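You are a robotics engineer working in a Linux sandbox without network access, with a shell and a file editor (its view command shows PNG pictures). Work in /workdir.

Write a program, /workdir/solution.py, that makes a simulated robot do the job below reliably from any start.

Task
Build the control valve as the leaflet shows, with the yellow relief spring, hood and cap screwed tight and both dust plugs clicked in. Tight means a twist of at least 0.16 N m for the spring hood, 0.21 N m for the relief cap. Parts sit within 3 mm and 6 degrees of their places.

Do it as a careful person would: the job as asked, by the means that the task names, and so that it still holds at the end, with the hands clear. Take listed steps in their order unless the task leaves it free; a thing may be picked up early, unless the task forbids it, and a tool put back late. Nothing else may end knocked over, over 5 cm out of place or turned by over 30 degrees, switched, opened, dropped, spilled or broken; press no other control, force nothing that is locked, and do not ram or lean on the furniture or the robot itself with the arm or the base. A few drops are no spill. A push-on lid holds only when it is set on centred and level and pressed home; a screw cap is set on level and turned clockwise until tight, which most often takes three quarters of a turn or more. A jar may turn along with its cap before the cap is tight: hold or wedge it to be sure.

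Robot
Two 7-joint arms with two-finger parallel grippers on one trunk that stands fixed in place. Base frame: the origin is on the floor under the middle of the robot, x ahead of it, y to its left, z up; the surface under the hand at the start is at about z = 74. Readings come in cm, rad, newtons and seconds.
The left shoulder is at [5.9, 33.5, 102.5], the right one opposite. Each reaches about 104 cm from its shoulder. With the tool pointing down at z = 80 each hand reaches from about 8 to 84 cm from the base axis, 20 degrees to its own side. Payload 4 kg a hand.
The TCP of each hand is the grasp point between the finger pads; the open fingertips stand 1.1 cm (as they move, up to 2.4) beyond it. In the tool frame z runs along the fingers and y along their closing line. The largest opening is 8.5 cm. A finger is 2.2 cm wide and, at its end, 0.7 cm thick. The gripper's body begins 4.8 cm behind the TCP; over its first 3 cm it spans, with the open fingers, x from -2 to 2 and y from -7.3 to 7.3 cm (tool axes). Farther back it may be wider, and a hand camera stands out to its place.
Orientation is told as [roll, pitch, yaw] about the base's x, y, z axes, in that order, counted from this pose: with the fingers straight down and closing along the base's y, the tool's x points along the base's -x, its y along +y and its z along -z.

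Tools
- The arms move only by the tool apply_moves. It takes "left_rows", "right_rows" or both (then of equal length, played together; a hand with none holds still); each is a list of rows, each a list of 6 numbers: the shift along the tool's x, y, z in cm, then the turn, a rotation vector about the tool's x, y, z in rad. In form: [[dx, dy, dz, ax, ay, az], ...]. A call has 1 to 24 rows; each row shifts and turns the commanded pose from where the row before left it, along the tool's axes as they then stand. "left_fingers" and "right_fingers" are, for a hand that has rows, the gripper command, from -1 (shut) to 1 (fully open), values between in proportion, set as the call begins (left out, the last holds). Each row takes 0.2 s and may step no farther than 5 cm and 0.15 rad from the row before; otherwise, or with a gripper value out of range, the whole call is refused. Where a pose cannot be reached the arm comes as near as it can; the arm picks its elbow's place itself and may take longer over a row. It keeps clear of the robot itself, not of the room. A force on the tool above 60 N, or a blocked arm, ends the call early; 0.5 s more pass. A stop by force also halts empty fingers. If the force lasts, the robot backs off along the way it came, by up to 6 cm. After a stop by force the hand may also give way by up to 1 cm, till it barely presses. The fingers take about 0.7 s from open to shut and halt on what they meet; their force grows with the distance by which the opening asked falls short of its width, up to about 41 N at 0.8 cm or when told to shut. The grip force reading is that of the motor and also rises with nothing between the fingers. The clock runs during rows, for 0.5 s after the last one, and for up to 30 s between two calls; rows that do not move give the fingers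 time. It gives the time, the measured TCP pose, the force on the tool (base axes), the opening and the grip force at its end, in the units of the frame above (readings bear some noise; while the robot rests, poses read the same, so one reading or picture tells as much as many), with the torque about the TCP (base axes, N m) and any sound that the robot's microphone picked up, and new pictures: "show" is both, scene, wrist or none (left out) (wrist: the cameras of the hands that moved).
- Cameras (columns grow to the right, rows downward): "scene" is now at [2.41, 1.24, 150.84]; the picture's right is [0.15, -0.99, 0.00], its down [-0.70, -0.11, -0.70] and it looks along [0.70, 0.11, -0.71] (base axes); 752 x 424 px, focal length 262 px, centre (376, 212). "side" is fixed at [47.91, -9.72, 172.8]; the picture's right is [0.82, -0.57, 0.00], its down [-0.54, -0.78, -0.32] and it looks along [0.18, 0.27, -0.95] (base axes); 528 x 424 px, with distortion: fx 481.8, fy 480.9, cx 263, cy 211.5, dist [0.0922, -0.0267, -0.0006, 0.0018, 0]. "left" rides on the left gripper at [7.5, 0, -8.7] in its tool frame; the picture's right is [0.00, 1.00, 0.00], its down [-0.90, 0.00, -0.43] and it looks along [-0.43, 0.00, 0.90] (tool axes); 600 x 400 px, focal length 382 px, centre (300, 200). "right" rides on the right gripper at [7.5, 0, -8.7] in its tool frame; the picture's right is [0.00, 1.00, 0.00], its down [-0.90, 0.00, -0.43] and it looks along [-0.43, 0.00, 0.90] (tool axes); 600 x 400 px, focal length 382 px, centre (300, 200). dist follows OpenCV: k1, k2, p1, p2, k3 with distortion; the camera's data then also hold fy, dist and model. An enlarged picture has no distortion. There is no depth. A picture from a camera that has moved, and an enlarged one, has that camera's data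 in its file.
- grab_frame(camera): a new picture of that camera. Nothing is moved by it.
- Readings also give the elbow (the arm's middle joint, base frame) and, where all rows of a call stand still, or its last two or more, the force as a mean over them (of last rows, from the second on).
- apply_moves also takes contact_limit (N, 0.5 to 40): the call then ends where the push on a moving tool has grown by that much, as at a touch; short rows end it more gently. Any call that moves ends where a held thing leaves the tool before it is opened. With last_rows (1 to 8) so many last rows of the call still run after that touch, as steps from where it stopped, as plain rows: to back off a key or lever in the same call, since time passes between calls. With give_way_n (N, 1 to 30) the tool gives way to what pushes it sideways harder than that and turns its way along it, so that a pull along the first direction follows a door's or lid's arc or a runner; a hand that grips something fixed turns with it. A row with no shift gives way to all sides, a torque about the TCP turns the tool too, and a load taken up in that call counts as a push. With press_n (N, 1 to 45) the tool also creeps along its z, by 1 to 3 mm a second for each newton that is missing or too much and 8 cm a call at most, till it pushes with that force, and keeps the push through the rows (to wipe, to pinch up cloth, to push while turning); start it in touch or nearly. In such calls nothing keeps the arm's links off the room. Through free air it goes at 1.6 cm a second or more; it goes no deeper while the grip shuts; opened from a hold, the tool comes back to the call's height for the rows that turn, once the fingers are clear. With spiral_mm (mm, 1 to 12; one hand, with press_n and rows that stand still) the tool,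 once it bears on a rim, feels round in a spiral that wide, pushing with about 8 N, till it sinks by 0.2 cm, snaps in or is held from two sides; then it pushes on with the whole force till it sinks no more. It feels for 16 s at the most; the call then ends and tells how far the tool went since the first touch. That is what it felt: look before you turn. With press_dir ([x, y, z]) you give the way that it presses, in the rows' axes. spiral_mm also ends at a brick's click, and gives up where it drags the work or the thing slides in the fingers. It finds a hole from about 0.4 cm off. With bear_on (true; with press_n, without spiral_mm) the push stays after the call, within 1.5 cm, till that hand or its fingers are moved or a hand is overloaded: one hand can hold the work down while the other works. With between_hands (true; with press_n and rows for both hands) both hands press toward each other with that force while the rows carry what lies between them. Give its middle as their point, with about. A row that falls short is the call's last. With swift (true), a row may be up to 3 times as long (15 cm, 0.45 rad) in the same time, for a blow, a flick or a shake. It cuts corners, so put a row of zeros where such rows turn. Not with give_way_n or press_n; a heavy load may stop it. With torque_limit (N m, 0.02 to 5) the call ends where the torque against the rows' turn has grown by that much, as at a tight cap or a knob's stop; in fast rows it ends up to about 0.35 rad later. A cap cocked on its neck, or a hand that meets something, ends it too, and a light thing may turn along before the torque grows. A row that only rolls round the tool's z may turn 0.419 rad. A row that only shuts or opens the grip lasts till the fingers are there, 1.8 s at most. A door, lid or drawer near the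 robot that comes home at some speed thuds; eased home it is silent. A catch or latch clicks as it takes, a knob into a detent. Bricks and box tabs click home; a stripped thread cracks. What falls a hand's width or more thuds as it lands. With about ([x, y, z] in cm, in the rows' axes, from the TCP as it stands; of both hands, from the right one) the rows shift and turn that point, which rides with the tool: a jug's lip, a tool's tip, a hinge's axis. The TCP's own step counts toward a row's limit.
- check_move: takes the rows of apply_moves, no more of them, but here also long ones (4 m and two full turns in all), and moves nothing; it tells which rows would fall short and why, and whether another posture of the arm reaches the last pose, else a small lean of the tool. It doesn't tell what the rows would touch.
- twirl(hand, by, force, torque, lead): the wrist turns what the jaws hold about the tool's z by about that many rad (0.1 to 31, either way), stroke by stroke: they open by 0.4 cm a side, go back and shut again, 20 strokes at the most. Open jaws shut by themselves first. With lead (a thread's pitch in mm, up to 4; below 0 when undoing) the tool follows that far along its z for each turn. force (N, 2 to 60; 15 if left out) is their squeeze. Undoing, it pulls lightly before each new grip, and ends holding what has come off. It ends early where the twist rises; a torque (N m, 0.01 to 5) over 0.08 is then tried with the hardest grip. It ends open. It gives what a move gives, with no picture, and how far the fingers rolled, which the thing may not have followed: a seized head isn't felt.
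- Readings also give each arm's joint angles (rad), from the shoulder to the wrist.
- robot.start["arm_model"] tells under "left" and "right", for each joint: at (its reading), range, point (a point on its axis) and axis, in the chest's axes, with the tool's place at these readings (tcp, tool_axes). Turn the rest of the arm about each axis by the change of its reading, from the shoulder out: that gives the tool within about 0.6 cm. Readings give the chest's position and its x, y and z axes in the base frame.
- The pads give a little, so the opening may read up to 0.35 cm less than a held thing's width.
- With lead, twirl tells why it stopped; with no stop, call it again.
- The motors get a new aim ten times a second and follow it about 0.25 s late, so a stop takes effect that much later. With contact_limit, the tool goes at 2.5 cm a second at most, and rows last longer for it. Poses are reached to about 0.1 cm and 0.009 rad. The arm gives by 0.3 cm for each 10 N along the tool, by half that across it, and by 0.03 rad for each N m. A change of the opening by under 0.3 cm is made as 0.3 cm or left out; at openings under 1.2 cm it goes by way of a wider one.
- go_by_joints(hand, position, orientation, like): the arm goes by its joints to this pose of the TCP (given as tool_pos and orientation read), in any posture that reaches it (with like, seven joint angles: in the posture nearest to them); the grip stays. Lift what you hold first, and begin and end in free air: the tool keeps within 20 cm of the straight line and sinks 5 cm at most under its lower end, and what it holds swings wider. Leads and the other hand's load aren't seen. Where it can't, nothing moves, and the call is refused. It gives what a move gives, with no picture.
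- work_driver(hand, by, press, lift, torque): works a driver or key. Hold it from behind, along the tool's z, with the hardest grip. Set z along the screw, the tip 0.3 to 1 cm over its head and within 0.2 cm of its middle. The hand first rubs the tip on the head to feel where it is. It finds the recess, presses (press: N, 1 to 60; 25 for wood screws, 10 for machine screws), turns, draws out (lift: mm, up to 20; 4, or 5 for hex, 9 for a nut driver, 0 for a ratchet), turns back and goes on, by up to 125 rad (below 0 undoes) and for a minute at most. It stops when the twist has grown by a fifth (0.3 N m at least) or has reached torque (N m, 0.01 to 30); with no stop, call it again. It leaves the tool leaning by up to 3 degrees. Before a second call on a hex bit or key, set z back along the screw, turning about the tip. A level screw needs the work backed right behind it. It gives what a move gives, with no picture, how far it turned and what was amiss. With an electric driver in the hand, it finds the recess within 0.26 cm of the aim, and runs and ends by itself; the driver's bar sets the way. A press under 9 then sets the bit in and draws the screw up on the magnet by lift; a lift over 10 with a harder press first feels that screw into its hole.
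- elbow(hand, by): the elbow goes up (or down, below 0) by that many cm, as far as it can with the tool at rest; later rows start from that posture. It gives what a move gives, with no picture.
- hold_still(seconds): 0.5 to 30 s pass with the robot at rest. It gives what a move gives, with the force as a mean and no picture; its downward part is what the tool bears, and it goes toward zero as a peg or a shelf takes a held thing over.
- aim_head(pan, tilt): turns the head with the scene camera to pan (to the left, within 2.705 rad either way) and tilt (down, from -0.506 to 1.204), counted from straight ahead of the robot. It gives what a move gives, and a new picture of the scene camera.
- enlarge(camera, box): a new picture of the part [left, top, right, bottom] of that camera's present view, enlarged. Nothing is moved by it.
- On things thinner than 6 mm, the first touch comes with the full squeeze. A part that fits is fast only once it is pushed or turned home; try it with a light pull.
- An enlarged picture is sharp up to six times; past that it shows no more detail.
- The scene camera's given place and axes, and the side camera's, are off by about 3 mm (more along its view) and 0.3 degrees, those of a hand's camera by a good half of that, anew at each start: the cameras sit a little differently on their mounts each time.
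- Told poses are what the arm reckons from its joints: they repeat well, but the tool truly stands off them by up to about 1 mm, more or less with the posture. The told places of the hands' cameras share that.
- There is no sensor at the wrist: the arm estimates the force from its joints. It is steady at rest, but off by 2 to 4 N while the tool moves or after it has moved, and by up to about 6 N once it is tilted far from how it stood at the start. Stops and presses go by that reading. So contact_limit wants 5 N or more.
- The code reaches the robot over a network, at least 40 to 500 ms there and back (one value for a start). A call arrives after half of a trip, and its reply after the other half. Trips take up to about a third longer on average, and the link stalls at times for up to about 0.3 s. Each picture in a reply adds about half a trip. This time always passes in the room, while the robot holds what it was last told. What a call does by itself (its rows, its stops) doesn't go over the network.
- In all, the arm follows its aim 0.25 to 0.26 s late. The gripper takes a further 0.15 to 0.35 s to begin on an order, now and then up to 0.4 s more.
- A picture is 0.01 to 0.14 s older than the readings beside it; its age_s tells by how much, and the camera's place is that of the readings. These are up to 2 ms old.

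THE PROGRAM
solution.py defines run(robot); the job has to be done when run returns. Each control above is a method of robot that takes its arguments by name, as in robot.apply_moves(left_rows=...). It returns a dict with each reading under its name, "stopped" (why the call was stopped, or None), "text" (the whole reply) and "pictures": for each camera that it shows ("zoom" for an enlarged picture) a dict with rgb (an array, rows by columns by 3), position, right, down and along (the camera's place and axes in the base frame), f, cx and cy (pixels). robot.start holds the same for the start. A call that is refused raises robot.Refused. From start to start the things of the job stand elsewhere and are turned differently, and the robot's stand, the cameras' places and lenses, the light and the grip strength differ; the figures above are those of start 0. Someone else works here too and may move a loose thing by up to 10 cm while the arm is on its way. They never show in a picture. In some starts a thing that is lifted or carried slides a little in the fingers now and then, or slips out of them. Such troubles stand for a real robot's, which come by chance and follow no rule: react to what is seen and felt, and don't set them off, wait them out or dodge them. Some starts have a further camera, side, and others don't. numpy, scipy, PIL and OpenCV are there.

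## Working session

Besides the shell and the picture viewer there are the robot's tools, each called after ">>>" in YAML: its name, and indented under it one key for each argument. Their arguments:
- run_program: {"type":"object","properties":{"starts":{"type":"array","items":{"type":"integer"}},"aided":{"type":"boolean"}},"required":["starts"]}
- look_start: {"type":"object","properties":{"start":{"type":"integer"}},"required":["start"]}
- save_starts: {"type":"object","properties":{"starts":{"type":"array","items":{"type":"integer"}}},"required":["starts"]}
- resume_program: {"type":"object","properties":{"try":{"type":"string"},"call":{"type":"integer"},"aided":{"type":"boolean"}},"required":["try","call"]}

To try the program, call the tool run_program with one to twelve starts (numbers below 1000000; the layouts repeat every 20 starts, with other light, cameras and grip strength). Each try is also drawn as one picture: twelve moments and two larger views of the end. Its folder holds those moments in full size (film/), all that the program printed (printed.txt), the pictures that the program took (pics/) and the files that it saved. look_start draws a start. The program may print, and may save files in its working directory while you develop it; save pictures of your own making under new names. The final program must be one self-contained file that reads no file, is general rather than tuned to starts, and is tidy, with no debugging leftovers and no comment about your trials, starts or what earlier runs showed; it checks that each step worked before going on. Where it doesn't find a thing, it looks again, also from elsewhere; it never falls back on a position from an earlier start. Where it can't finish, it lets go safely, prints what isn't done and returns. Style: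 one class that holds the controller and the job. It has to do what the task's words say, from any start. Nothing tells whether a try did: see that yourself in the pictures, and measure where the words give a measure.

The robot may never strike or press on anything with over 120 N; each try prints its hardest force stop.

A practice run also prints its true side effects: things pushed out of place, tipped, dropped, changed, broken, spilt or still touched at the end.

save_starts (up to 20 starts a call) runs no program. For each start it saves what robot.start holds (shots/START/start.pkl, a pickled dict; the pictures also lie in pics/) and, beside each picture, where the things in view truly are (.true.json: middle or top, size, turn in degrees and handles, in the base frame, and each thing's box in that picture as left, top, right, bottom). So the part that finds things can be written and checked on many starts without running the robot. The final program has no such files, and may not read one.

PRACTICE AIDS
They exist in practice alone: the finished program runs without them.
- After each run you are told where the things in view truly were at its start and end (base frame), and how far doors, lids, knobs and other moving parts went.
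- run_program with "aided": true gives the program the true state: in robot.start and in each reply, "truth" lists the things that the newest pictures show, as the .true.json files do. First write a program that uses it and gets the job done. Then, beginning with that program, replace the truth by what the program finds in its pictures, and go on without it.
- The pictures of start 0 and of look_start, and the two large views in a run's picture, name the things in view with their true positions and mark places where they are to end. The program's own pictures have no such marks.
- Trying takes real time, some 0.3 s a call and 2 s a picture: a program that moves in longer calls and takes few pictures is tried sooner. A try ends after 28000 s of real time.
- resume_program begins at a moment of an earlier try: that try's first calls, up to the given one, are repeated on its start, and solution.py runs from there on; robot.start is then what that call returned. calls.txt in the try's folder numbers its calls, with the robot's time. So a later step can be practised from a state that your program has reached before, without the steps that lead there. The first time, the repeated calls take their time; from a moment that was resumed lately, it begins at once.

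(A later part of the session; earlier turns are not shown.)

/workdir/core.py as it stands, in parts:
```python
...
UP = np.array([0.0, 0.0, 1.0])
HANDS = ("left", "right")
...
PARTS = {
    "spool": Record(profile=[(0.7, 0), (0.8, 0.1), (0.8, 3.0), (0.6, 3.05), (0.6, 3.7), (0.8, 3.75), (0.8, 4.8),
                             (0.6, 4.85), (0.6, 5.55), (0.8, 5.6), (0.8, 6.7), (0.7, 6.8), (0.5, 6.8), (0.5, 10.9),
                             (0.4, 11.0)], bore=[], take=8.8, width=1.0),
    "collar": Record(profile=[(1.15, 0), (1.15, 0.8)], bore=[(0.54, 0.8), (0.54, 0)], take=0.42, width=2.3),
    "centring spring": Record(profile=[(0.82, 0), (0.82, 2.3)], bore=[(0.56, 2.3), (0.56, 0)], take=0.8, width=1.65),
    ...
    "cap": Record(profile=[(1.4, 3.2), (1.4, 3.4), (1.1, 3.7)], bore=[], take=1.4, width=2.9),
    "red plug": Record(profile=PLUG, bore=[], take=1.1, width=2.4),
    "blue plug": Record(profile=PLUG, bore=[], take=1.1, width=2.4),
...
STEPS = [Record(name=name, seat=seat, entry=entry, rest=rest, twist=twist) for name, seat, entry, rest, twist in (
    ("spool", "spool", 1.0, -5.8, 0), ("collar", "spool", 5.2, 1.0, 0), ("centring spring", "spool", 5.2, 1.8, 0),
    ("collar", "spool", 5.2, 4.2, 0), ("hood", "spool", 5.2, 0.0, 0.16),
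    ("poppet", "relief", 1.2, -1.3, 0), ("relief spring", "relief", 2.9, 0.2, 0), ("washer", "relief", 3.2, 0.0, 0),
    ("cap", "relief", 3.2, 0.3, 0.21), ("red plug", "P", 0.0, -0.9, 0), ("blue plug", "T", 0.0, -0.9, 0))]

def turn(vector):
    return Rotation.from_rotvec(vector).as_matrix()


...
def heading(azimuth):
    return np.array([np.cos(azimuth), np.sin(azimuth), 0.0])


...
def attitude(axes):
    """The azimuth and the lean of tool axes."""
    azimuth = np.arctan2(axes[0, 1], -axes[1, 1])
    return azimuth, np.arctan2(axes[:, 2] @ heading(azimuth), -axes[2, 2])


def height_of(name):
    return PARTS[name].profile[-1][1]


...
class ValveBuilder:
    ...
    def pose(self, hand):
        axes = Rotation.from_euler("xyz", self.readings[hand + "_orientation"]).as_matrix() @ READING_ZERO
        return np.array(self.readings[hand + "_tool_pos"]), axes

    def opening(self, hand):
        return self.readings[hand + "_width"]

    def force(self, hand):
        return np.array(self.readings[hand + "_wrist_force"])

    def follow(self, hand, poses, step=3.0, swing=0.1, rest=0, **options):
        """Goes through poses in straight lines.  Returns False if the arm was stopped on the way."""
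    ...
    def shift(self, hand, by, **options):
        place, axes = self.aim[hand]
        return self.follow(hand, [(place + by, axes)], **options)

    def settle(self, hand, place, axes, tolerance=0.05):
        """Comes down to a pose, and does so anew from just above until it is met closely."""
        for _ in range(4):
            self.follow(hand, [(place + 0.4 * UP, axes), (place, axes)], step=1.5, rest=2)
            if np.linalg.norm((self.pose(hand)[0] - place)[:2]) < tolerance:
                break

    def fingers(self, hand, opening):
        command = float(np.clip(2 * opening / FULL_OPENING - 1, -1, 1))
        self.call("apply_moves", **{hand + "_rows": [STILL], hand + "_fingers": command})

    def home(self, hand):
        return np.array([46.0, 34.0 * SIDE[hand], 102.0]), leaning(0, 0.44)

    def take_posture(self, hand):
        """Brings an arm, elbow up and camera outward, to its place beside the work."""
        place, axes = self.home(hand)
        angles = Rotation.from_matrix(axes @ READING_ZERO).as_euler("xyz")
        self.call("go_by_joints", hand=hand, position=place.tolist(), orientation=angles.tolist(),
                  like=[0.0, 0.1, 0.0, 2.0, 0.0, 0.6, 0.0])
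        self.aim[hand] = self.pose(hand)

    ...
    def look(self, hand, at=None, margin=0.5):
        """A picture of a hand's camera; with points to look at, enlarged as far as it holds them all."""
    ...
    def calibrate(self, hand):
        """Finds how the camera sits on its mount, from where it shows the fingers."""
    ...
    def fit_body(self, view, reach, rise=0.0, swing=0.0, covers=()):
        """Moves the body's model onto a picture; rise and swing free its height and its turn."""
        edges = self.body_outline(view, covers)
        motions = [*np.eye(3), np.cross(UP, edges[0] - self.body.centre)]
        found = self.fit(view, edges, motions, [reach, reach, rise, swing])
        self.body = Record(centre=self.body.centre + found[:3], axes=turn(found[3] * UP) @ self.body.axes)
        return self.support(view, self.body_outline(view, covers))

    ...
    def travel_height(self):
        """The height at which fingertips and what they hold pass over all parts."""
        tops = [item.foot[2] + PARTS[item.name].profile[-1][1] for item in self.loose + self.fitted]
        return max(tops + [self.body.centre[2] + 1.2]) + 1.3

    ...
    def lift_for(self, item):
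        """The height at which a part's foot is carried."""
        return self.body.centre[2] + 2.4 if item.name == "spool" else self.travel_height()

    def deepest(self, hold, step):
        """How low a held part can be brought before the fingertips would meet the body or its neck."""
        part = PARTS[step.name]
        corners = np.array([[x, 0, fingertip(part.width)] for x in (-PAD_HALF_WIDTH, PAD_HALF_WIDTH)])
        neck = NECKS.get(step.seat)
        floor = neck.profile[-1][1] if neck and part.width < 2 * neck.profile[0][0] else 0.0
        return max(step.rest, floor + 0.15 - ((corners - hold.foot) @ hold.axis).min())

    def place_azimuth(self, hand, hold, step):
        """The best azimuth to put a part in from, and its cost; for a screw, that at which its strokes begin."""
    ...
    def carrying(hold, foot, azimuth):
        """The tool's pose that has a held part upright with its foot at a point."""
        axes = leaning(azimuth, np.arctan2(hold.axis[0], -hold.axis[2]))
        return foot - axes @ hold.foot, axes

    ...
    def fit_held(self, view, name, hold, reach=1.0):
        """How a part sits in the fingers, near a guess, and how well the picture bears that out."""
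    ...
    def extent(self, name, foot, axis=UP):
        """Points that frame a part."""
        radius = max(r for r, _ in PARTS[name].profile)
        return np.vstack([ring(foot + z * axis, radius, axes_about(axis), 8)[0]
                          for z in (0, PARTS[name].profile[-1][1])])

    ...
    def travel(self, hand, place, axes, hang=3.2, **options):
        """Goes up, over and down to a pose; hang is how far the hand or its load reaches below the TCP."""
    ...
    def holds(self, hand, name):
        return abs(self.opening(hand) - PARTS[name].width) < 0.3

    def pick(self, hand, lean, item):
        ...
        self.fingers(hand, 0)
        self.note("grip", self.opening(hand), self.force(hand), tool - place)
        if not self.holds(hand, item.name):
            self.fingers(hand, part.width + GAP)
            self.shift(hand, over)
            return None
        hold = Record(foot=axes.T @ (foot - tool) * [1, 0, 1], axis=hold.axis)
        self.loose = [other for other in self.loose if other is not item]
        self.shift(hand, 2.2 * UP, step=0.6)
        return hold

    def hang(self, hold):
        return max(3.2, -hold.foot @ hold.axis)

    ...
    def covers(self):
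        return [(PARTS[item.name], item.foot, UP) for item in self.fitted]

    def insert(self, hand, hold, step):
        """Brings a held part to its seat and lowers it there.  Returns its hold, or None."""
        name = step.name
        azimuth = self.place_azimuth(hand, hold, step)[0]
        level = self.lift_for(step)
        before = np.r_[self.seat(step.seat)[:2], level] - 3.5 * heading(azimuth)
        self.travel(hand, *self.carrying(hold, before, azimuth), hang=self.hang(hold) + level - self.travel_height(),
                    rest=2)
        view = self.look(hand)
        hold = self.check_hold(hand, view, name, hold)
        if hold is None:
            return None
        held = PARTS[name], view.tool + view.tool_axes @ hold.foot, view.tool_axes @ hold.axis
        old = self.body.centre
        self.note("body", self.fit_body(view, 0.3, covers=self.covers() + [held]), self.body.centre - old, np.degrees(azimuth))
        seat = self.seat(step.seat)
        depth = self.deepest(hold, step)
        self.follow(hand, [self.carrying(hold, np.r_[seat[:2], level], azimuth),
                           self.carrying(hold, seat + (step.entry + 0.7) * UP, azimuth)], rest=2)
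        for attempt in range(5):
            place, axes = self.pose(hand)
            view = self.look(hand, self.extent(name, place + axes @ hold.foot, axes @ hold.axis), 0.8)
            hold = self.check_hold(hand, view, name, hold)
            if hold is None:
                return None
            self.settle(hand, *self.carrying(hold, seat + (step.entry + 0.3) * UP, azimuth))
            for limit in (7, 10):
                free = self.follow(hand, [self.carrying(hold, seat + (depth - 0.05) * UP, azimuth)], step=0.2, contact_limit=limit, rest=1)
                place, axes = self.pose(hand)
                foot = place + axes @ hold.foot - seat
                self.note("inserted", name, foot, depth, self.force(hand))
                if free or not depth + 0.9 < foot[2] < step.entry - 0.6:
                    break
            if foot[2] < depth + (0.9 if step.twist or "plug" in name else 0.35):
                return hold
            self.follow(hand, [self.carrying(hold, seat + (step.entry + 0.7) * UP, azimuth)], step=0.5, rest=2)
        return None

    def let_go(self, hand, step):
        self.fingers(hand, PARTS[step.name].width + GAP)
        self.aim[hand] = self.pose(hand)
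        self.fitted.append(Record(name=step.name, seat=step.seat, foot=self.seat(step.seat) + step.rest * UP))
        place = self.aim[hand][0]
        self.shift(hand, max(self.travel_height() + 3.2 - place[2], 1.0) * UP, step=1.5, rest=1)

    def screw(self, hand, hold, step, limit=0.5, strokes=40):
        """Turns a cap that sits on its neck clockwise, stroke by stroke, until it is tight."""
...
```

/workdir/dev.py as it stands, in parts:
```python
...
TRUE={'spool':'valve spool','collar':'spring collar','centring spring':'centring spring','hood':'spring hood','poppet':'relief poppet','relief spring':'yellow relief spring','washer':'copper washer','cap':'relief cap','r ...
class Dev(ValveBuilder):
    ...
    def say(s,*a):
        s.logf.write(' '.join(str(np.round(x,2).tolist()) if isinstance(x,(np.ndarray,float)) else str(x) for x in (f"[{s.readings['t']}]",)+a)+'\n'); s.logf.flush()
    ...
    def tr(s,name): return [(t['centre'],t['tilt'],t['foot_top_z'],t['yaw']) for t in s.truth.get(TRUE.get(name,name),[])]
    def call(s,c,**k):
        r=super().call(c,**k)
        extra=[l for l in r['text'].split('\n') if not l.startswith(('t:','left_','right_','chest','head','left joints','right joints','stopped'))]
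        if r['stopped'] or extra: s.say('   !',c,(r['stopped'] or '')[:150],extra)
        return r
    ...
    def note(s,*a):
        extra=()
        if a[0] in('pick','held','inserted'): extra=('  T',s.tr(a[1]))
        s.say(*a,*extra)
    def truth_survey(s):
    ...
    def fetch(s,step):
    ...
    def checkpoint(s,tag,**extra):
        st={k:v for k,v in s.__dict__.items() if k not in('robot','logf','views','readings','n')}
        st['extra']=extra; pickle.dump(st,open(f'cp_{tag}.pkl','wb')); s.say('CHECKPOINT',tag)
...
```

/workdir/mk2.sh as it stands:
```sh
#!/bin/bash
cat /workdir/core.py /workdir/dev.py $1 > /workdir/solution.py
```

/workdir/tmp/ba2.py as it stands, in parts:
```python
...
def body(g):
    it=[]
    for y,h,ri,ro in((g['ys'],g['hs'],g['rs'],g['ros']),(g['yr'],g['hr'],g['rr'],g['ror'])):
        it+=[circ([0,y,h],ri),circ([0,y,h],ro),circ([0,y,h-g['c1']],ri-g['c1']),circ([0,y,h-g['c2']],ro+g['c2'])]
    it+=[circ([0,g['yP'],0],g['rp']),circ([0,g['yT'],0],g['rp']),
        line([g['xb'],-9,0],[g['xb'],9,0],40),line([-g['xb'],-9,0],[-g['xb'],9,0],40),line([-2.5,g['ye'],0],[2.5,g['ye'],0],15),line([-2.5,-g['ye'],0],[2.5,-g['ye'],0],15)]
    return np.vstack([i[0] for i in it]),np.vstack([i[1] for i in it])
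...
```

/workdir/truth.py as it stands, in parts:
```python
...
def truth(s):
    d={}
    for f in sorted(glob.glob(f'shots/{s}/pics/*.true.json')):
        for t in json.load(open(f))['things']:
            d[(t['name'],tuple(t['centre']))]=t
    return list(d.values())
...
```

View /workdir/tmp/m.png

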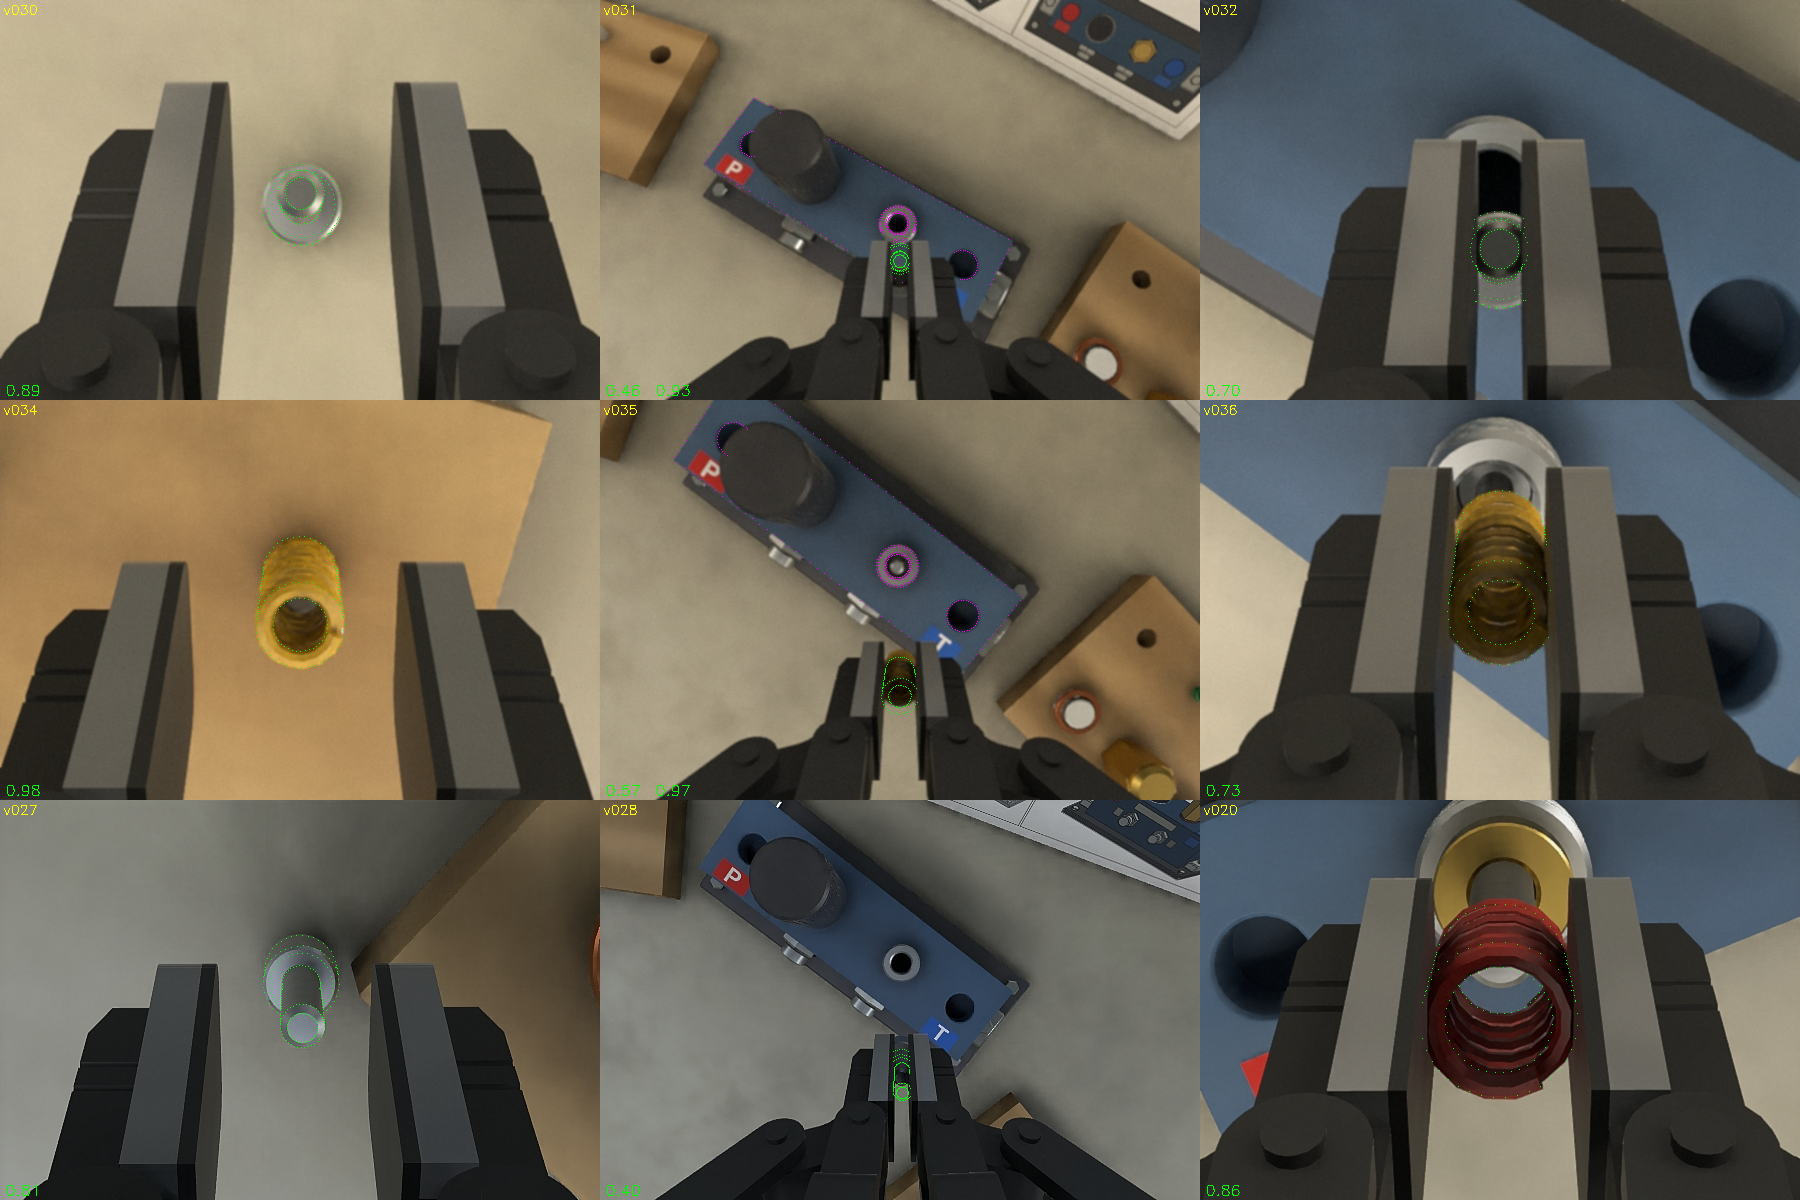

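```bash
cd /workdir
python - <<'EOF'
s=open('core.py').read()
a=s.index('    def insert(self'); b=s.index('    def let_go(self')
s=s[:a]+'''    def insert(self, hand, hold, step):
        """Brings a held part to its seat and lowers it there.  Returns its hold, or None."""
        name = step.name
        azimuth = self.place_azimuth(hand, hold, step)[0]
        level = self.lift_for(step)
        self.inspect(hand, name, hold, "lifted")
        before = np.r_[self.seat(step.seat)[:2], level] - 3.5 * heading(azimuth)
        self.travel(hand, *self.carrying(hold, before, azimuth), hang=self.hang(hold) + level - self.travel_height(),
                    rest=2)
        view = self.look(hand)
        if not self.holds(hand, name):
            return None
        held = PARTS[name], view.tool + view.tool_axes @ hold.foot, view.tool_axes @ hold.axis
        old = self.body.centre
        self.note("body", self.fit_body(view, 0.3, covers=self.covers() + [held]), self.body.centre - old, np.degrees(azimuth))
        seat = self.seat(step.seat)
        depth = self.deepest(hold, step)
        self.follow(hand, [self.carrying(hold, np.r_[seat[:2], level], azimuth),
                           self.carrying(hold, seat + (step.entry + 0.7) * UP, azimuth)], rest=2)
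        for attempt in range(3):
            hold = self.inspect(hand, name, hold, "above")
            if not self.holds(hand, name):
                return None
            self.settle(hand, *self.carrying(hold, seat + (step.entry + 0.3) * UP, azimuth))
            for limit in (8, 14):
                free = self.follow(hand, [self.carrying(hold, seat + (depth - 0.05) * UP, azimuth)], step=0.3, contact_limit=limit, rest=1)
                place, axes = self.pose(hand)
                foot = place + axes @ hold.foot - seat
                self.note("inserted", name, foot, depth, self.force(hand))
                if free or not depth + (0.9 if step.twist or "plug" in name else 0.35) < foot[2] < step.entry - 0.2:
                    break
            if not free and foot[2] > depth + (0.9 if step.twist or "plug" in name else 0.35):
                self.inspect(hand, name, hold, "stuck")
                self.follow(hand, [], rest=2, press_n=10, spiral_mm=3, press_dir=(axes.T @ -UP).tolist())
                place, axes = self.pose(hand)
                foot = place + axes @ hold.foot - seat
                self.note("spiralled", name, foot, depth, self.force(hand))
                self.inspect(hand, name, hold, "spiralled")
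            if foot[2] < depth + (0.9 if step.twist or "plug" in name else 0.35):
                return hold
            self.follow(hand, [self.carrying(hold, seat + (step.entry + 0.7) * UP, azimuth)], step=0.5, rest=2)
        return None

'''+s[b:]
s=s.replace('''("poppet", "relief", 1.2, -1.3, 0), ("relief spring", "relief", 2.9, 0.2, 0), ("washer", "relief", 3.2, 0.0, 0),
    ("cap", "relief", 3.2, 0.3, 0.21)''','''("poppet", "relief", 1.2, -1.2, 0), ("relief spring", "relief", 3.0, 0.3, 0), ("washer", "relief", 3.3, 0.0, 0),
    ("cap", "relief", 3.3, 0.3, 0.21)''')
s=s.replace('take=1.1, width=2.4','take=1.35, width=2.4')
s=s.replace('''        self.shift(hand, 2.2 * UP, step=0.6)
''','''        self.inspect(hand, item.name, hold, "gripped")
        self.shift(hand, 2.2 * UP, step=0.6, rest=2)
''')
open('core.py','w').write(s)
d=open('dev.py').read()
d+='''
    def inspect(s,h,name,hold,tag):
        p,R=s.pose(h)
        v=s.look(h,s.extent(name,p+R@hold.foot,R@hold.axis),.8)
        seen,q=s.fit_held(v,name,hold)
        pitch=np.arctan2(np.cross(hold.axis,seen.axis)[1],hold.axis@seen.axis)
        mid=v.tool+v.tool_axes@(hold.foot+hold.axis*height_of(name)/2)
        ts=s.truth.get(TRUE[name],[]); t=min(ts,key=lambda t:np.linalg.norm(t['centre']-mid))
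        az=attitude(R)[0]; e=turn(-az*UP)@(t['centre']-mid)
        s.say('  ',tag,name,f'v{v.n}','TRUTH-model',e,'tilt',t['tilt'],'| fit',seen.foot-hold.foot,np.degrees(pitch),q,'w',s.opening(h))
        s.records=getattr(s,'records',[])+[dict(tag=tag,name=name,hand=h,hold=hold,n=v.n,t=s.readings['t'],truth=t,err=e,view={k:getattr(v,k) for k in('f','centre','eye','axes','tool','tool_axes','opening')})]
        cv2.imwrite(f'r{v.n:03d}.png',v.image.astype('u1')[...,::-1]); pickle.dump(s.records,open('records.pkl','wb'))
        if np.linalg.norm(e)>.3 and np.linalg.norm(e)<2:
            s.say('   SLIDE corrected by truth'); return Record(foot=hold.foot+v.tool_axes.T@(t['centre']-mid)*[1,0,1],axis=hold.axis)
        return hold
'''
d=d.replace("if a[0] in('pick','held','inserted')","if a[0] in('pick',)")
d=d.replace("(r['stopped'] or '')[:150],extra)","(r['stopped'] or '')[:(70 if 'as was asked' in (r['stopped'] or '') or 'amount asked' in (r['stopped'] or '') else 400)],extra)")
d=d.replace("('robot','logf','views','readings','n')","('robot','logf','views','readings','n','records')")
open('dev.py','w').write(d)
EOF
cat > exp/e8.py <<'EOF'
def run(robot):
    s=Dev(robot)
    for h in HANDS: s.take_posture(h)
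    for h in HANDS: s.say('calib',s.calibrate(h),s.lens[h].shift,s.lens[h].roll*10)
    s.truth_survey()
    for k,step in enumerate(STEPS):
        s.checkpoint(f'{k}')
        r=s.fetch(step)
        if r is None:
            for h in HANDS:
                if s.opening(h)<4 and s.opening(h)>.4 and np.linalg.norm(s.aim[h][0]-s.home(h)[0])>1: return
            continue
        h,hold=r
        if step.name=='cap': s.checkpoint('cap',h=h,hold=hold)
        if step.twist: s.say('tight',s.screw(h,hold,step,strokes=2))
        if 'plug' in step.name:
            for f in (12,25):
                p,R=s.pose(h); s.follow(h,[],rest=10,press_n=f,press_dir=(R.T@-UP).tolist())
                p,R=s.pose(h); s.say('pressed',f,p+R@hold.foot-s.seat(step.seat),s.force(h))
        s.let_go(h,step); s.look(h); s.say('after',s.tr(step.name))
        if 'plug' in step.name:
            s.fingers(h,0); R=s.aim[h][1]; tip=np.array([-1.0,0,2.41]); top=s.seat(step.seat)+1.9*UP
            s.follow(h,[(top+3*UP-R@tip,R),(top+.3*UP-R@tip,R)],rest=1)
            s.follow(h,[],rest=16,press_n=45,press_dir=(R.T@-UP).tolist())
            p,R=s.pose(h); s.say('pressed top',p+R@tip-s.seat(step.seat),s.force(h))
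            s.shift(h,9*UP); s.fingers(h,6); s.look(h); s.say('after',s.tr(step.name))
EOF
./mk2.sh exp/e8.py
```

```text
(no output)
```

>>> run_program:
  starts: [3,5,6,7,8,9,10,11,12,13,14,15]
  aided: true

```text
start 3: the program ran to its end; ended at 479 s after 274 calls; force stops 0; side effects: none; picture: runs/012_start3/film.png
truly, at the start (base frame, cm): valve spool middle [71.9, 21.8, 80.0], turned -57.0 degrees; spring collar middle [66.0, 18.0, 76.8], turned -57.0 degrees; centring spring middle [68.9, 26.4, 77.6], turned -57.0 degrees; spring collar middle [63.0, 22.6, 76.8], turned -57.0 degrees; relief poppet middle [70.2, -9.7, 76.1], turned -106.0 degrees; yellow relief spring middle [74.3, -36.0, 77.9], turned -112.0 degrees; copper washer middle [71.9, -23.1, 77.3], turned -112.0 degrees; spring hood middle [65.1, 30.6, 79.3], turned -57.0 degrees; relief cap middle [69.9, -28.2, 78.2], turned -112.0 degrees; red dust plug middle [59.9, 27.2, 77.3], turned -57.0 degrees; blue dust plug middle [67.8, -33.3, 77.3], turned -112.0 degrees; spool parts board middle [65.7, 24.3, 75.8], turned -57.0 degrees; relief parts board middle [72.8, -29.5, 75.9], turned -112.0 degrees; green relief spring middle [76.3, -30.9, 77.9], turned -112.0 degrees
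truly, at the end (base frame, cm): valve spool middle [76.0, 3.2, 81.1], turned -72.0 degrees; spring collar middle [76.0, 3.2, 82.8], turned -64.0 degrees; centring spring middle [76.0, 3.2, 84.4], turned -168.0 degrees; spring collar middle [76.0, 3.2, 86.0], turned -86.0 degrees; relief poppet middle [76.0, -3.2, 82.3], turned -83.0 degrees; yellow relief spring middle [75.9, -3.2, 83.1], turned -74.0 degrees; copper washer middle [76.0, -3.2, 81.5], turned -142.0 degrees; spring hood middle [76.0, 3.2, 84.9], turned -169.0 degrees; relief cap middle [76.0, -3.2, 84.1], turned 172.0 degrees; red dust plug middle [76.0, 7.8, 81.4], turned -125.0 degrees; blue dust plug middle [76.0, -7.8, 81.4], turned -37.0 degrees; leaflet middle [101.0, -3.9, 87.3], turned -101.0 degrees; green relief spring middle [76.3, -30.9, 77.9], turned -112.0 degrees; relief parts board middle [72.8, -29.5, 75.9], turned -112.0 degrees; spool parts board middle [65.7, 24.3, 75.8], turned -57.0 degrees

start 5: the program ran to its end; ended at 489 s after 281 calls; force stops 0; side effects: none; picture: runs/012_start5/film.png
truly, at the start (base frame, cm): valve spool middle [70.0, 29.0, 80.0], turned -86.0 degrees; spring collar middle [63.0, 28.5, 76.8], turned -86.0 degrees; centring spring middle [69.6, 34.5, 77.6], turned -86.0 degrees; spring collar middle [62.6, 34.0, 76.8], turned -86.0 degrees; relief poppet middle [60.2, 7.1, 76.1], turned -142.0 degrees; yellow relief spring middle [72.8, -28.3, 77.9], turned -71.0 degrees; copper washer middle [62.7, -20.2, 77.3], turned -71.0 degrees; spring hood middle [68.5, 40.0, 79.3], turned -86.0 degrees; relief cap middle [64.4, -25.4, 78.2], turned -71.0 degrees; red dust plug middle [62.3, 39.6, 77.3], turned -86.0 degrees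; blue dust plug middle [66.2, -30.6, 77.3], turned -71.0 degrees; relief parts board middle [67.5, -24.3, 75.9], turned -71.0 degrees; green relief spring middle [71.1, -23.1, 77.9], turned -71.0 degrees
truly, at the end (base frame, cm): valve spool middle [71.0, 8.2, 81.1], turned -102.0 degrees; spring collar middle [71.0, 8.2, 82.8], turned -87.0 degrees; centring spring middle [71.0, 8.3, 84.4], turned -176.0 degrees; spring collar middle [71.0, 8.2, 86.0], turned -109.0 degrees; relief poppet middle [71.0, 1.8, 82.3], turned -142.0 degrees; yellow relief spring middle [71.0, 1.8, 83.1], turned -39.0 degrees; copper washer middle [71.0, 1.8, 81.5], turned 10.0 degrees; spring hood middle [71.0, 8.2, 84.9], turned 153.0 degrees; relief cap middle [71.0, 1.8, 84.1], turned -60.0 degrees; red dust plug middle [71.0, 12.8, 81.5], turned -177.0 degrees; blue dust plug middle [71.0, -2.8, 81.4], turned 4.0 degrees; green relief spring middle [71.1, -23.1, 77.9], turned -71.0 degrees; relief parts board middle [67.5, -24.3, 75.9], turned -71.0 degrees; spool parts board middle [65.8, 34.2, 75.8], turned -86.0 degrees; leaflet middle [99.5, 13.1, 87.3], turned -88.0 degrees

start 6: the program ran to its end; ended at 466 s after 294 calls; force stops 0; side effects: none; picture: runs/012_start6/film.png
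truly, at the start (base frame, cm): valve spool middle [70.2, 25.6, 80.0], turned -70.0 degrees; spring collar middle [63.6, 23.2, 76.8], turned -70.0 degrees; centring spring middle [68.3, 30.8, 77.6], turned -70.0 degrees; spring collar middle [61.7, 28.4, 76.8], turned -70.0 degrees; relief poppet middle [62.6, -18.0, 76.1], turned 21.0 degrees; yellow relief spring middle [77.8, -30.1, 77.9], turned -90.0 degrees; copper washer middle [70.8, -19.1, 77.3], turned -90.0 degrees; spring hood middle [65.6, 35.7, 79.3], turned -70.0 degrees; relief cap middle [70.8, -24.6, 78.2], turned -90.0 degrees; red dust plug middle [59.8, 33.6, 77.3], turned -70.0 degrees; blue dust plug middle [70.8, -30.1, 77.3], turned -90.0 degrees; relief parts board middle [74.0, -24.6, 75.9], turned -90.0 degrees; green relief spring middle [77.8, -24.6, 77.9], turned -90.0 degrees; spool parts board middle [64.7, 29.5, 75.8], turned -70.0 degrees
truly, at the end (base frame, cm): valve spool middle [71.0, 8.2, 81.1], turned -83.0 degrees; spring collar middle [71.0, 8.2, 82.8], turned -78.0 degrees; centring spring middle [71.0, 8.1, 84.4], turned -175.0 degrees; spring collar middle [71.0, 8.2, 86.0], turned -93.0 degrees; relief poppet middle [71.0, 1.8, 82.3], turned 43.0 degrees; yellow relief spring middle [71.0, 1.8, 83.1], turned -53.0 degrees; copper washer middle [71.0, 1.8, 81.5], turned 5.0 degrees; spring hood middle [71.0, 8.2, 84.9], turned 177.0 degrees; relief cap middle [71.0, 1.8, 84.1], turned 180.0 degrees; red dust plug middle [71.0, 12.8, 81.4], turned -145.0 degrees; blue dust plug middle [71.0, -2.8, 81.4], turned -15.0 degrees; green relief spring middle [77.8, -24.6, 77.9], turned -90.0 degrees; relief parts board middle [74.0, -24.6, 75.9], turned -90.0 degrees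; spool parts board middle [64.7, 29.4, 75.8], turned -70.0 degrees; leaflet middle [96.4, 15.3, 87.3], turned -78.0 degrees

start 7: the program ran to its end; ended at 460 s after 281 calls; force stops 0; side effects: none; picture: runs/012_start7/film.png
truly, at the start (base frame, cm): valve spool middle [59.9, 17.0, 80.0], turned -110.0 degrees; spring collar middle [53.3, 19.4, 76.8], turned -110.0 degrees; centring spring middle [61.8, 22.2, 77.6], turned -110.0 degrees; spring collar middle [55.2, 24.6, 76.8], turned -110.0 degrees; relief poppet middle [58.9, -25.5, 76.1], turned 115.0 degrees; yellow relief spring middle [80.7, -24.6, 77.9], turned -89.0 degrees; copper washer middle [73.6, -13.7, 77.3], turned -89.0 degrees; spring hood middle [62.9, 27.7, 79.3], turned -110.0 degrees; relief cap middle [73.7, -19.2, 78.2], turned -89.0 degrees; red dust plug middle [57.1, 29.8, 77.3], turned -110.0 degrees; blue dust plug middle [73.7, -24.7, 77.3], turned -89.0 degrees; spool parts board middle [58.2, 23.5, 75.8], turned -110.0 degrees; relief parts board middle [76.9, -19.2, 75.9], turned -89.0 degrees; green relief spring middle [80.7, -19.1, 77.9], turned -89.0 degrees
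truly, at the end (base frame, cm): valve spool middle [71.0, 8.2, 81.1], turned -120.0 degrees; spring collar middle [71.0, 8.2, 82.8], turned -130.0 degrees; centring spring middle [71.1, 8.1, 84.4], turned -124.0 degrees; spring collar middle [71.0, 8.2, 86.0], turned -135.0 degrees; relief poppet middle [71.0, 1.8, 82.3], turned 144.0 degrees; yellow relief spring middle [71.0, 1.8, 83.1], turned -67.0 degrees; copper washer middle [71.0, 1.8, 81.5], turned -9.0 degrees; spring hood middle [71.0, 8.2, 84.9], turned 144.0 degrees; relief cap middle [71.0, 1.8, 84.1], turned 180.0 degrees; red dust plug middle [71.0, 12.8, 81.4], turned 176.0 degrees; blue dust plug middle [71.0, -2.8, 81.4], turned -22.0 degrees; green relief spring middle [80.7, -19.1, 77.9], turned -89.0 degrees; relief parts board middle [76.9, -19.2, 75.9], turned -89.0 degrees; spool parts board middle [58.2, 23.5, 75.8], turned -110.0 degrees; leaflet middle [101.4, -4.3, 87.3], turned -92.0 degrees

start 8: the program ran to its end; ended at 496 s after 287 calls; force stops 0; side effects: none; picture: runs/012_start8/film.png
truly, at the start (base frame, cm): valve spool middle [75.7, 30.8, 80.0], turned -73.0 degrees; spring collar middle [69.0, 28.8, 76.8], turned -73.0 degrees; centring spring middle [74.1, 36.0, 77.6], turned -73.0 degrees; spring collar middle [67.4, 34.1, 76.8], turned -73.0 degrees; relief poppet middle [67.4, -6.2, 77.1], turned 81.0 degrees; yellow relief spring middle [65.6, -28.3, 77.9], turned -91.0 degrees; copper washer middle [58.7, -17.2, 77.3], turned -91.0 degrees; spring hood middle [71.8, 41.2, 79.3], turned -73.0 degrees; relief cap middle [58.6, -22.7, 78.2], turned -91.0 degrees; red dust plug middle [65.8, 39.4, 77.3], turned -73.0 degrees;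 blue dust plug middle [58.6, -28.2, 77.3], turned -91.0 degrees; green relief spring middle [65.6, -22.8, 77.9], turned -91.0 degrees; relief parts board middle [61.8, -22.7, 75.9], turned -91.0 degrees; spool parts board middle [70.5, 35.0, 75.8], turned -73.0 degrees
truly, at the end (base frame, cm): valve spool middle [71.0, 8.2, 81.1], turned -96.0 degrees; spring collar middle [71.0, 8.2, 82.8], turned -81.0 degrees; centring spring middle [71.0, 8.2, 84.4], turned -170.0 degrees; spring collar middle [71.0, 8.2, 86.0], turned -111.0 degrees; relief poppet middle [71.0, 1.8, 82.3], turned 66.0 degrees; yellow relief spring middle [71.0, 1.8, 83.1], turned -61.0 degrees; copper washer middle [71.0, 1.8, 81.5], turned 6.0 degrees; spring hood middle [71.0, 8.2, 84.9], turned 167.0 degrees; relief cap middle [71.0, 1.8, 84.1], turned -180.0 degrees; red dust plug middle [71.0, 12.8, 81.4], turned -163.0 degrees; blue dust plug middle [71.0, -2.8, 81.4], turned -23.0 degrees; green relief spring middle [65.6, -22.8, 77.9], turned -91.0 degrees; leaflet middle [96.8, -5.8, 87.3], turned -93.0 degrees; relief parts board middle [61.8, -22.7, 75.9], turned -91.0 degrees; spool parts board middle [70.5, 35.0, 75.8], turned -73.0 degrees

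start 9: the program ran to its end; ended at 468 s after 281 calls; force stops 0; side effects: none; picture: runs/012_start9/film.png
truly, at the start (base frame, cm): valve spool middle [72.4, 28.9, 80.0], turned -77.0 degrees; spring collar middle [65.6, 27.3, 76.8], turned -77.0 degrees; centring spring middle [71.1, 34.3, 77.6], turned -77.0 degrees; spring collar middle [64.3, 32.7, 76.8], turned -77.0 degrees; relief poppet middle [73.5, -6.3, 77.1], turned -26.0 degrees; yellow relief spring middle [78.2, -27.4, 77.9], turned -96.0 degrees; copper washer middle [72.5, -15.7, 77.3], turned -96.0 degrees; spring hood middle [69.1, 39.6, 79.3], turned -77.0 degrees; relief cap middle [71.9, -21.1, 78.2], turned -96.0 degrees; red dust plug middle [63.0, 38.2, 77.3], turned -77.0 degrees; blue dust plug middle [71.3, -26.6, 77.3], turned -96.0 degrees; spool parts board middle [67.4, 33.4, 75.8], turned -77.0 degrees; relief parts board middle [75.1, -21.5, 75.9], turned -96.0 degrees; green relief spring middle [78.8, -21.9, 77.9], turned -96.0 degrees
truly, at the end (base frame, cm): valve spool middle [71.0, 8.2, 81.1], turned -97.0 degrees; spring collar middle [71.0, 8.2, 82.8], turned -97.0 degrees; centring spring middle [71.0, 8.2, 84.4], turned -167.0 degrees; spring collar middle [71.0, 8.2, 86.0], turned -127.0 degrees; relief poppet middle [71.0, 1.8, 82.3], turned -89.0 degrees; yellow relief spring middle [71.0, 1.8, 83.1], turned -69.0 degrees; copper washer middle [71.0, 1.8, 81.5], turned -123.0 degrees; spring hood middle [71.0, 8.2, 84.9], turned 164.0 degrees; relief cap middle [71.0, 1.8, 84.1], turned -180.0 degrees; red dust plug middle [71.0, 12.8, 81.4], turned -166.0 degrees; blue dust plug middle [71.0, -2.8, 81.4], turned -21.0 degrees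; green relief spring middle [78.8, -21.9, 77.9], turned -96.0 degrees; relief parts board middle [75.1, -21.5, 75.9], turned -96.0 degrees; spool parts board middle [67.4, 33.4, 75.8], turned -77.0 degrees; leaflet middle [98.3, 15.5, 87.3], turned -107.0 degrees

start 10: the program ran to its end; ended at 449 s after 223 calls; force stops 0; side effects: cv cap is still touched; picture: runs/012_start10/film.png
truly, at the start (base frame, cm): valve spool middle [67.5, 34.8, 80.0], turned -119.0 degrees; spring collar middle [61.4, 38.2, 76.8], turned -119.0 degrees; centring spring middle [70.1, 39.6, 77.6], turned -119.0 degrees; spring collar middle [64.0, 43.0, 76.8], turned -119.0 degrees; relief poppet middle [85.5, -12.1, 76.1], turned 69.0 degrees; yellow relief spring middle [70.1, -19.2, 77.9], turned -88.0 degrees; copper washer middle [62.7, -8.5, 77.3], turned -88.0 degrees; spring hood middle [72.2, 44.9, 79.3], turned -119.0 degrees; relief cap middle [62.9, -14.0, 78.2], turned -88.0 degrees; red dust plug middle [66.7, 47.9, 77.3], turned -119.0 degrees; blue dust plug middle [63.1, -19.5, 77.3], turned -88.0 degrees; relief parts board middle [66.1, -13.9, 75.9], turned -88.0 degrees; green relief spring middle [69.9, -13.7, 77.9], turned -88.0 degrees
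truly, at the end (base frame, cm): valve spool middle [71.0, 18.2, 81.1], turned -135.0 degrees; spring collar middle [71.0, 18.2, 82.8], turned -143.0 degrees; centring spring middle [71.0, 18.1, 84.4], turned -163.0 degrees; spring collar middle [71.0, 18.2, 86.0], turned -141.0 degrees; relief poppet middle [71.0, 11.8, 82.3], turned 92.0 degrees; yellow relief spring middle [71.0, 11.8, 83.1], turned -67.0 degrees; copper washer middle [71.0, 11.8, 81.5], turned -6.0 degrees; spring hood middle [71.0, 18.2, 84.9], turned 129.0 degrees; relief cap middle [70.9, 11.7, 86.4], turned -68.0 degrees; red dust plug middle [66.7, 47.9, 77.3], turned -119.0 degrees; blue dust plug middle [63.1, -19.5, 77.3], turned -88.0 degrees; green relief spring middle [69.9, -13.7, 77.9], turned -88.0 degrees; relief parts board middle [66.1, -13.9, 75.9], turned -88.0 degrees; leaflet middle [99.5, 18.5, 87.3], turned -107.0 degrees; spool parts board middle [66.8, 41.4, 75.8], turned -119.0 degrees

start 11: the program ran to its end; ended at 453 s after 276 calls; force stops 0; side effects: none; picture: runs/012_start11/film.png
truly, at the start (base frame, cm): valve spool middle [70.5, 23.8, 80.0], turned -101.0 degrees; spring collar middle [63.6, 25.1, 76.8], turned -101.0 degrees; centring spring middle [71.5, 29.3, 77.6], turned -101.0 degrees; spring collar middle [64.6, 30.5, 76.8], turned -101.0 degrees; relief poppet middle [60.0, -4.9, 76.1], turned -156.0 degrees; yellow relief spring middle [77.8, -26.3, 77.9], turned -92.0 degrees; copper washer middle [71.1, -15.1, 77.3], turned -92.0 degrees; spring hood middle [71.7, 34.9, 79.3], turned -101.0 degrees; relief cap middle [71.0, -20.5, 78.2], turned -92.0 degrees; red dust plug middle [65.7, 36.0, 77.3], turned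 -101.0 degrees; blue dust plug middle [70.8, -26.0, 77.3], turned -92.0 degrees; spool parts board middle [67.8, 30.0, 75.8], turned -101.0 degrees; leaflet middle [88.6, 12.2, 87.3], turned -91.0 degrees
truly, at the end (base frame, cm): valve spool middle [71.0, 8.2, 81.1], turned -119.0 degrees; spring collar middle [71.0, 8.2, 82.8], turned -138.0 degrees; centring spring middle [70.9, 8.2, 84.4], turned -175.0 degrees; spring collar middle [71.0, 8.2, 86.0], turned -146.0 degrees; relief poppet middle [71.0, 1.8, 82.3], turned -149.0 degrees; yellow relief spring middle [71.0, 1.8, 83.1], turned -65.0 degrees; copper washer middle [71.0, 1.8, 81.5], turned -124.0 degrees; spring hood middle [71.0, 8.2, 84.9], turned 146.0 degrees; relief cap middle [71.0, 1.8, 84.1], turned -180.0 degrees; red dust plug middle [71.0, 12.8, 81.4], turned 177.0 degrees; blue dust plug middle [71.0, -2.8, 81.4], turned -24.0 degrees; green relief spring middle [77.9, -20.7, 77.9], turned -92.0 degrees; leaflet middle [88.6, 12.2, 87.3], turned -91.0 degrees; relief parts board middle [74.1, -20.6, 75.9], turned -92.0 degrees; spool parts board middle [67.8, 30.0, 75.8], turned -101.0 degrees

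start 12: the program ran to its end; ended at 232 s after 132 calls; force stops 0; side effects: cv hood is still touched; picture: runs/012_start12/film.png
truly, at the start (base frame, cm): valve spool middle [71.3, 28.0, 80.0], turned -84.0 degrees; spring collar middle [64.3, 27.3, 76.8], turned -84.0 degrees; centring spring middle [70.8, 33.4, 77.6], turned -84.0 degrees; spring collar middle [63.8, 32.8, 76.8], turned -84.0 degrees; relief poppet middle [78.4, -9.0, 76.1], turned 7.0 degrees; yellow relief spring middle [74.2, -31.2, 77.9], turned -130.0 degrees; copper washer middle [75.9, -18.3, 77.3], turned -130.0 degrees; spring hood middle [69.4, 38.9, 79.3], turned -84.0 degrees; relief cap middle [72.4, -22.5, 78.2], turned -130.0 degrees; red dust plug middle [63.3, 38.3, 77.3], turned -84.0 degrees; blue dust plug middle [68.8, -26.7, 77.3], turned -130.0 degrees; spool parts board middle [67.0, 33.1, 75.8], turned -84.0 degrees
truly, at the end (base frame, cm): valve spool middle [71.0, 8.2, 81.1], turned -98.0 degrees; spring collar middle [71.0, 8.2, 82.8], turned -84.0 degrees; centring spring middle [71.0, 8.1, 84.4], turned -170.0 degrees; spring collar middle [71.0, 8.2, 86.0], turned -145.0 degrees; relief poppet middle [78.4, -9.0, 76.1], turned 7.0 degrees; yellow relief spring middle [74.2, -31.2, 77.9], turned -130.0 degrees; copper washer middle [75.9, -18.3, 77.3], turned -130.0 degrees; spring hood middle [71.0, 8.0, 89.7], turned -85.0 degrees; relief cap middle [72.4, -22.5, 78.2], turned -130.0 degrees; red dust plug middle [63.3, 38.3, 77.3], turned -85.0 degrees; blue dust plug middle [68.8, -26.7, 77.3], turned -130.0 degrees; spool parts board middle [67.0, 33.0, 75.8], turned -85.0 degrees; leaflet middle [100.2, 15.0, 87.3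], turned -75.0 degrees; relief parts board middle [74.8, -24.5, 75.9], turned -130.0 degrees; green relief spring middle [77.7, -27.0, 77.9], turned -130.0 degrees

start 13: the program ran to its end; ended at 449 s after 258 calls; force stops 0; side effects: none; picture: runs/012_start13/film.png
truly, at the start (base frame, cm): valve spool middle [79.3, 28.7, 80.0], turned -55.0 degrees; spring collar middle [73.6, 24.7, 76.8], turned -55.0 degrees; centring spring middle [76.1, 33.2, 77.6], turned -55.0 degrees; spring collar middle [70.4, 29.2, 76.8], turned -55.0 degrees; relief poppet middle [60.2, -8.0, 76.1], turned -7.0 degrees; yellow relief spring middle [65.9, -28.7, 77.9], turned -102.0 degrees; copper washer middle [61.3, -16.5, 77.3], turned -102.0 degrees; spring hood middle [72.2, 37.3, 79.3], turned -55.0 degrees; relief cap middle [60.2, -21.9, 78.2], turned -102.0 degrees; red dust plug middle [67.2, 33.7, 77.3], turned -55.0 degrees; blue dust plug middle [59.0, -27.3, 77.3], turned -102.0 degrees; green relief spring middle [67.0, -23.4, 77.9], turned -102.0 degrees; relief parts board middle [63.3, -22.6, 75.9], turned -102.0 degrees
truly, at the end (base frame, cm): valve spool middle [71.0, 8.2, 81.1], turned -77.0 degrees; spring collar middle [71.0, 8.2, 82.8], turned -69.0 degrees; centring spring middle [71.1, 8.2, 84.4], turned -32.0 degrees; spring collar middle [71.0, 8.2, 86.0], turned -71.0 degrees; relief poppet middle [71.0, 1.8, 82.3], turned 4.0 degrees; yellow relief spring middle [71.0, 1.8, 83.1], turned -71.0 degrees; copper washer middle [71.0, 1.8, 81.5], turned -122.0 degrees; spring hood middle [71.0, 8.2, 84.9], turned -167.0 degrees; relief cap middle [60.7, -22.0, 78.2], turned -99.0 degrees; red dust plug middle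 [71.0, 12.8, 81.4], turned -139.0 degrees; blue dust plug middle [71.0, -2.8, 81.4], turned -80.0 degrees; green relief spring middle [67.0, -23.3, 77.9], turned -102.0 degrees; relief parts board middle [63.3, -22.5, 75.9], turned -102.0 degrees; leaflet middle [101.7, -3.0, 87.3], turned -101.0 degrees; spool parts board middle [73.0, 31.0, 75.8], turned -55.0 degrees

start 14: the program ran to its end; ended at 452 s after 275 calls; force stops 0; side effects: none; picture: runs/012_start14/film.png
truly, at the start (base frame, cm): valve spool middle [65.1, 35.3, 80.0], turned -64.0 degrees; spring collar middle [58.8, 32.2, 76.8], turned -64.0 degrees; centring spring middle [62.6, 40.2, 77.6], turned -64.0 degrees; spring collar middle [56.4, 37.1, 76.8], turned -64.0 degrees; relief poppet middle [64.1, 21.5, 76.1], turned -2.0 degrees; yellow relief spring middle [77.4, -18.3, 77.9], turned -66.0 degrees; copper washer middle [66.6, -11.0, 77.3], turned -66.0 degrees; spring hood middle [59.5, 44.9, 79.3], turned -64.0 degrees; relief cap middle [68.8, -16.1, 78.2], turned -66.0 degrees; red dust plug middle [53.9, 42.1, 77.3], turned -64.0 degrees; blue dust plug middle [71.0, -21.1, 77.3], turned -66.0 degrees; spool parts board middle [59.2, 38.5, 75.8], turned -64.0 degrees
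truly, at the end (base frame, cm): valve spool middle [71.0, 18.2, 81.1], turned -79.0 degrees; spring collar middle [71.0, 18.2, 82.8], turned -71.0 degrees; centring spring middle [71.0, 18.1, 84.4], turned -160.0 degrees; spring collar middle [71.0, 18.2, 86.0], turned -101.0 degrees; relief poppet middle [62.9, 17.9, 74.5], turned -18.0 degrees; yellow relief spring middle [71.0, 11.8, 81.7], turned -32.0 degrees; copper washer middle [71.0, 11.8, 81.5], turned -5.0 degrees; spring hood middle [71.0, 18.2, 84.9], turned 176.0 degrees; relief cap middle [71.0, 11.8, 84.1], turned -68.0 degrees; red dust plug middle [71.0, 22.8, 81.4], turned -147.0 degrees; blue dust plug middle [71.0, 7.2, 81.4], turned 1.0 degrees; leaflet middle [93.9, 11.2, 87.3], turned -87.0 degrees; green relief spring middle [75.2, -13.3, 77.9], turned -66.0 degrees; relief parts board middle [71.7, -14.8, 75.9], turned -66.0 degrees; spool parts board middle [59.2, 38.5, 75.8], turned -64.0 degrees

start 15: the program ran to its end; ended at 457 s after 274 calls; force stops 0; side effects: none; picture: runs/012_start15/film.png
truly, at the start (base frame, cm): valve spool middle [72.1, 33.8, 80.0], turned -107.0 degrees; spring collar middle [65.4, 35.9, 76.8], turned -107.0 degrees; centring spring middle [73.7, 39.1, 77.6], turned -107.0 degrees; spring collar middle [67.0, 41.2, 76.8], turned -107.0 degrees; relief poppet middle [73.2, -22.3, 76.1], turned -42.0 degrees; yellow relief spring middle [68.3, -13.5, 77.9], turned -106.0 degrees; copper washer middle [64.6, -1.0, 77.3], turned -106.0 degrees; spring hood middle [74.6, 44.7, 79.3], turned -107.0 degrees; relief cap middle [63.1, -6.3, 78.2], turned -106.0 degrees; red dust plug middle [68.7, 46.5, 77.3], turned -107.0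 degrees; blue dust plug middle [61.6, -11.6, 77.3], turned -106.0 degrees; relief parts board middle [66.2, -7.2, 75.9], turned -106.0 degrees; green relief spring middle [69.8, -8.2, 77.9], turned -106.0 degrees; spool parts board middle [70.1, 40.2, 75.8], turned -107.0 degrees
truly, at the end (base frame, cm): valve spool middle [71.0, 18.2, 81.1], turned -121.0 degrees; spring collar middle [71.0, 18.2, 82.8], turned -138.0 degrees; centring spring middle [71.0, 18.1, 84.4], turned -167.0 degrees; spring collar middle [71.0, 18.2, 86.0], turned -138.0 degrees; relief poppet middle [71.0, 11.8, 82.3], turned -12.0 degrees; yellow relief spring middle [71.0, 11.8, 83.1], turned -83.0 degrees; copper washer middle [71.0, 11.8, 81.5], turned -144.0 degrees; spring hood middle [71.0, 18.2, 84.9], turned 140.0 degrees; relief cap middle [71.0, 11.8, 84.1], turned 173.0 degrees; red dust plug middle [71.0, 22.8, 81.4], turned 163.0 degrees; blue dust plug middle [71.0, 7.2, 81.4], turned -54.0 degrees; green relief spring middle [69.8, -8.2, 77.9], turned -106.0 degrees; relief parts board middle [66.2, -7.2, 75.9], turned -106.0 degrees; leaflet middle [100.6, 11.7, 87.3], turned -105.0 degrees; spool parts board middle [70.1, 40.2, 75.8], turned -107.0 degrees
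```

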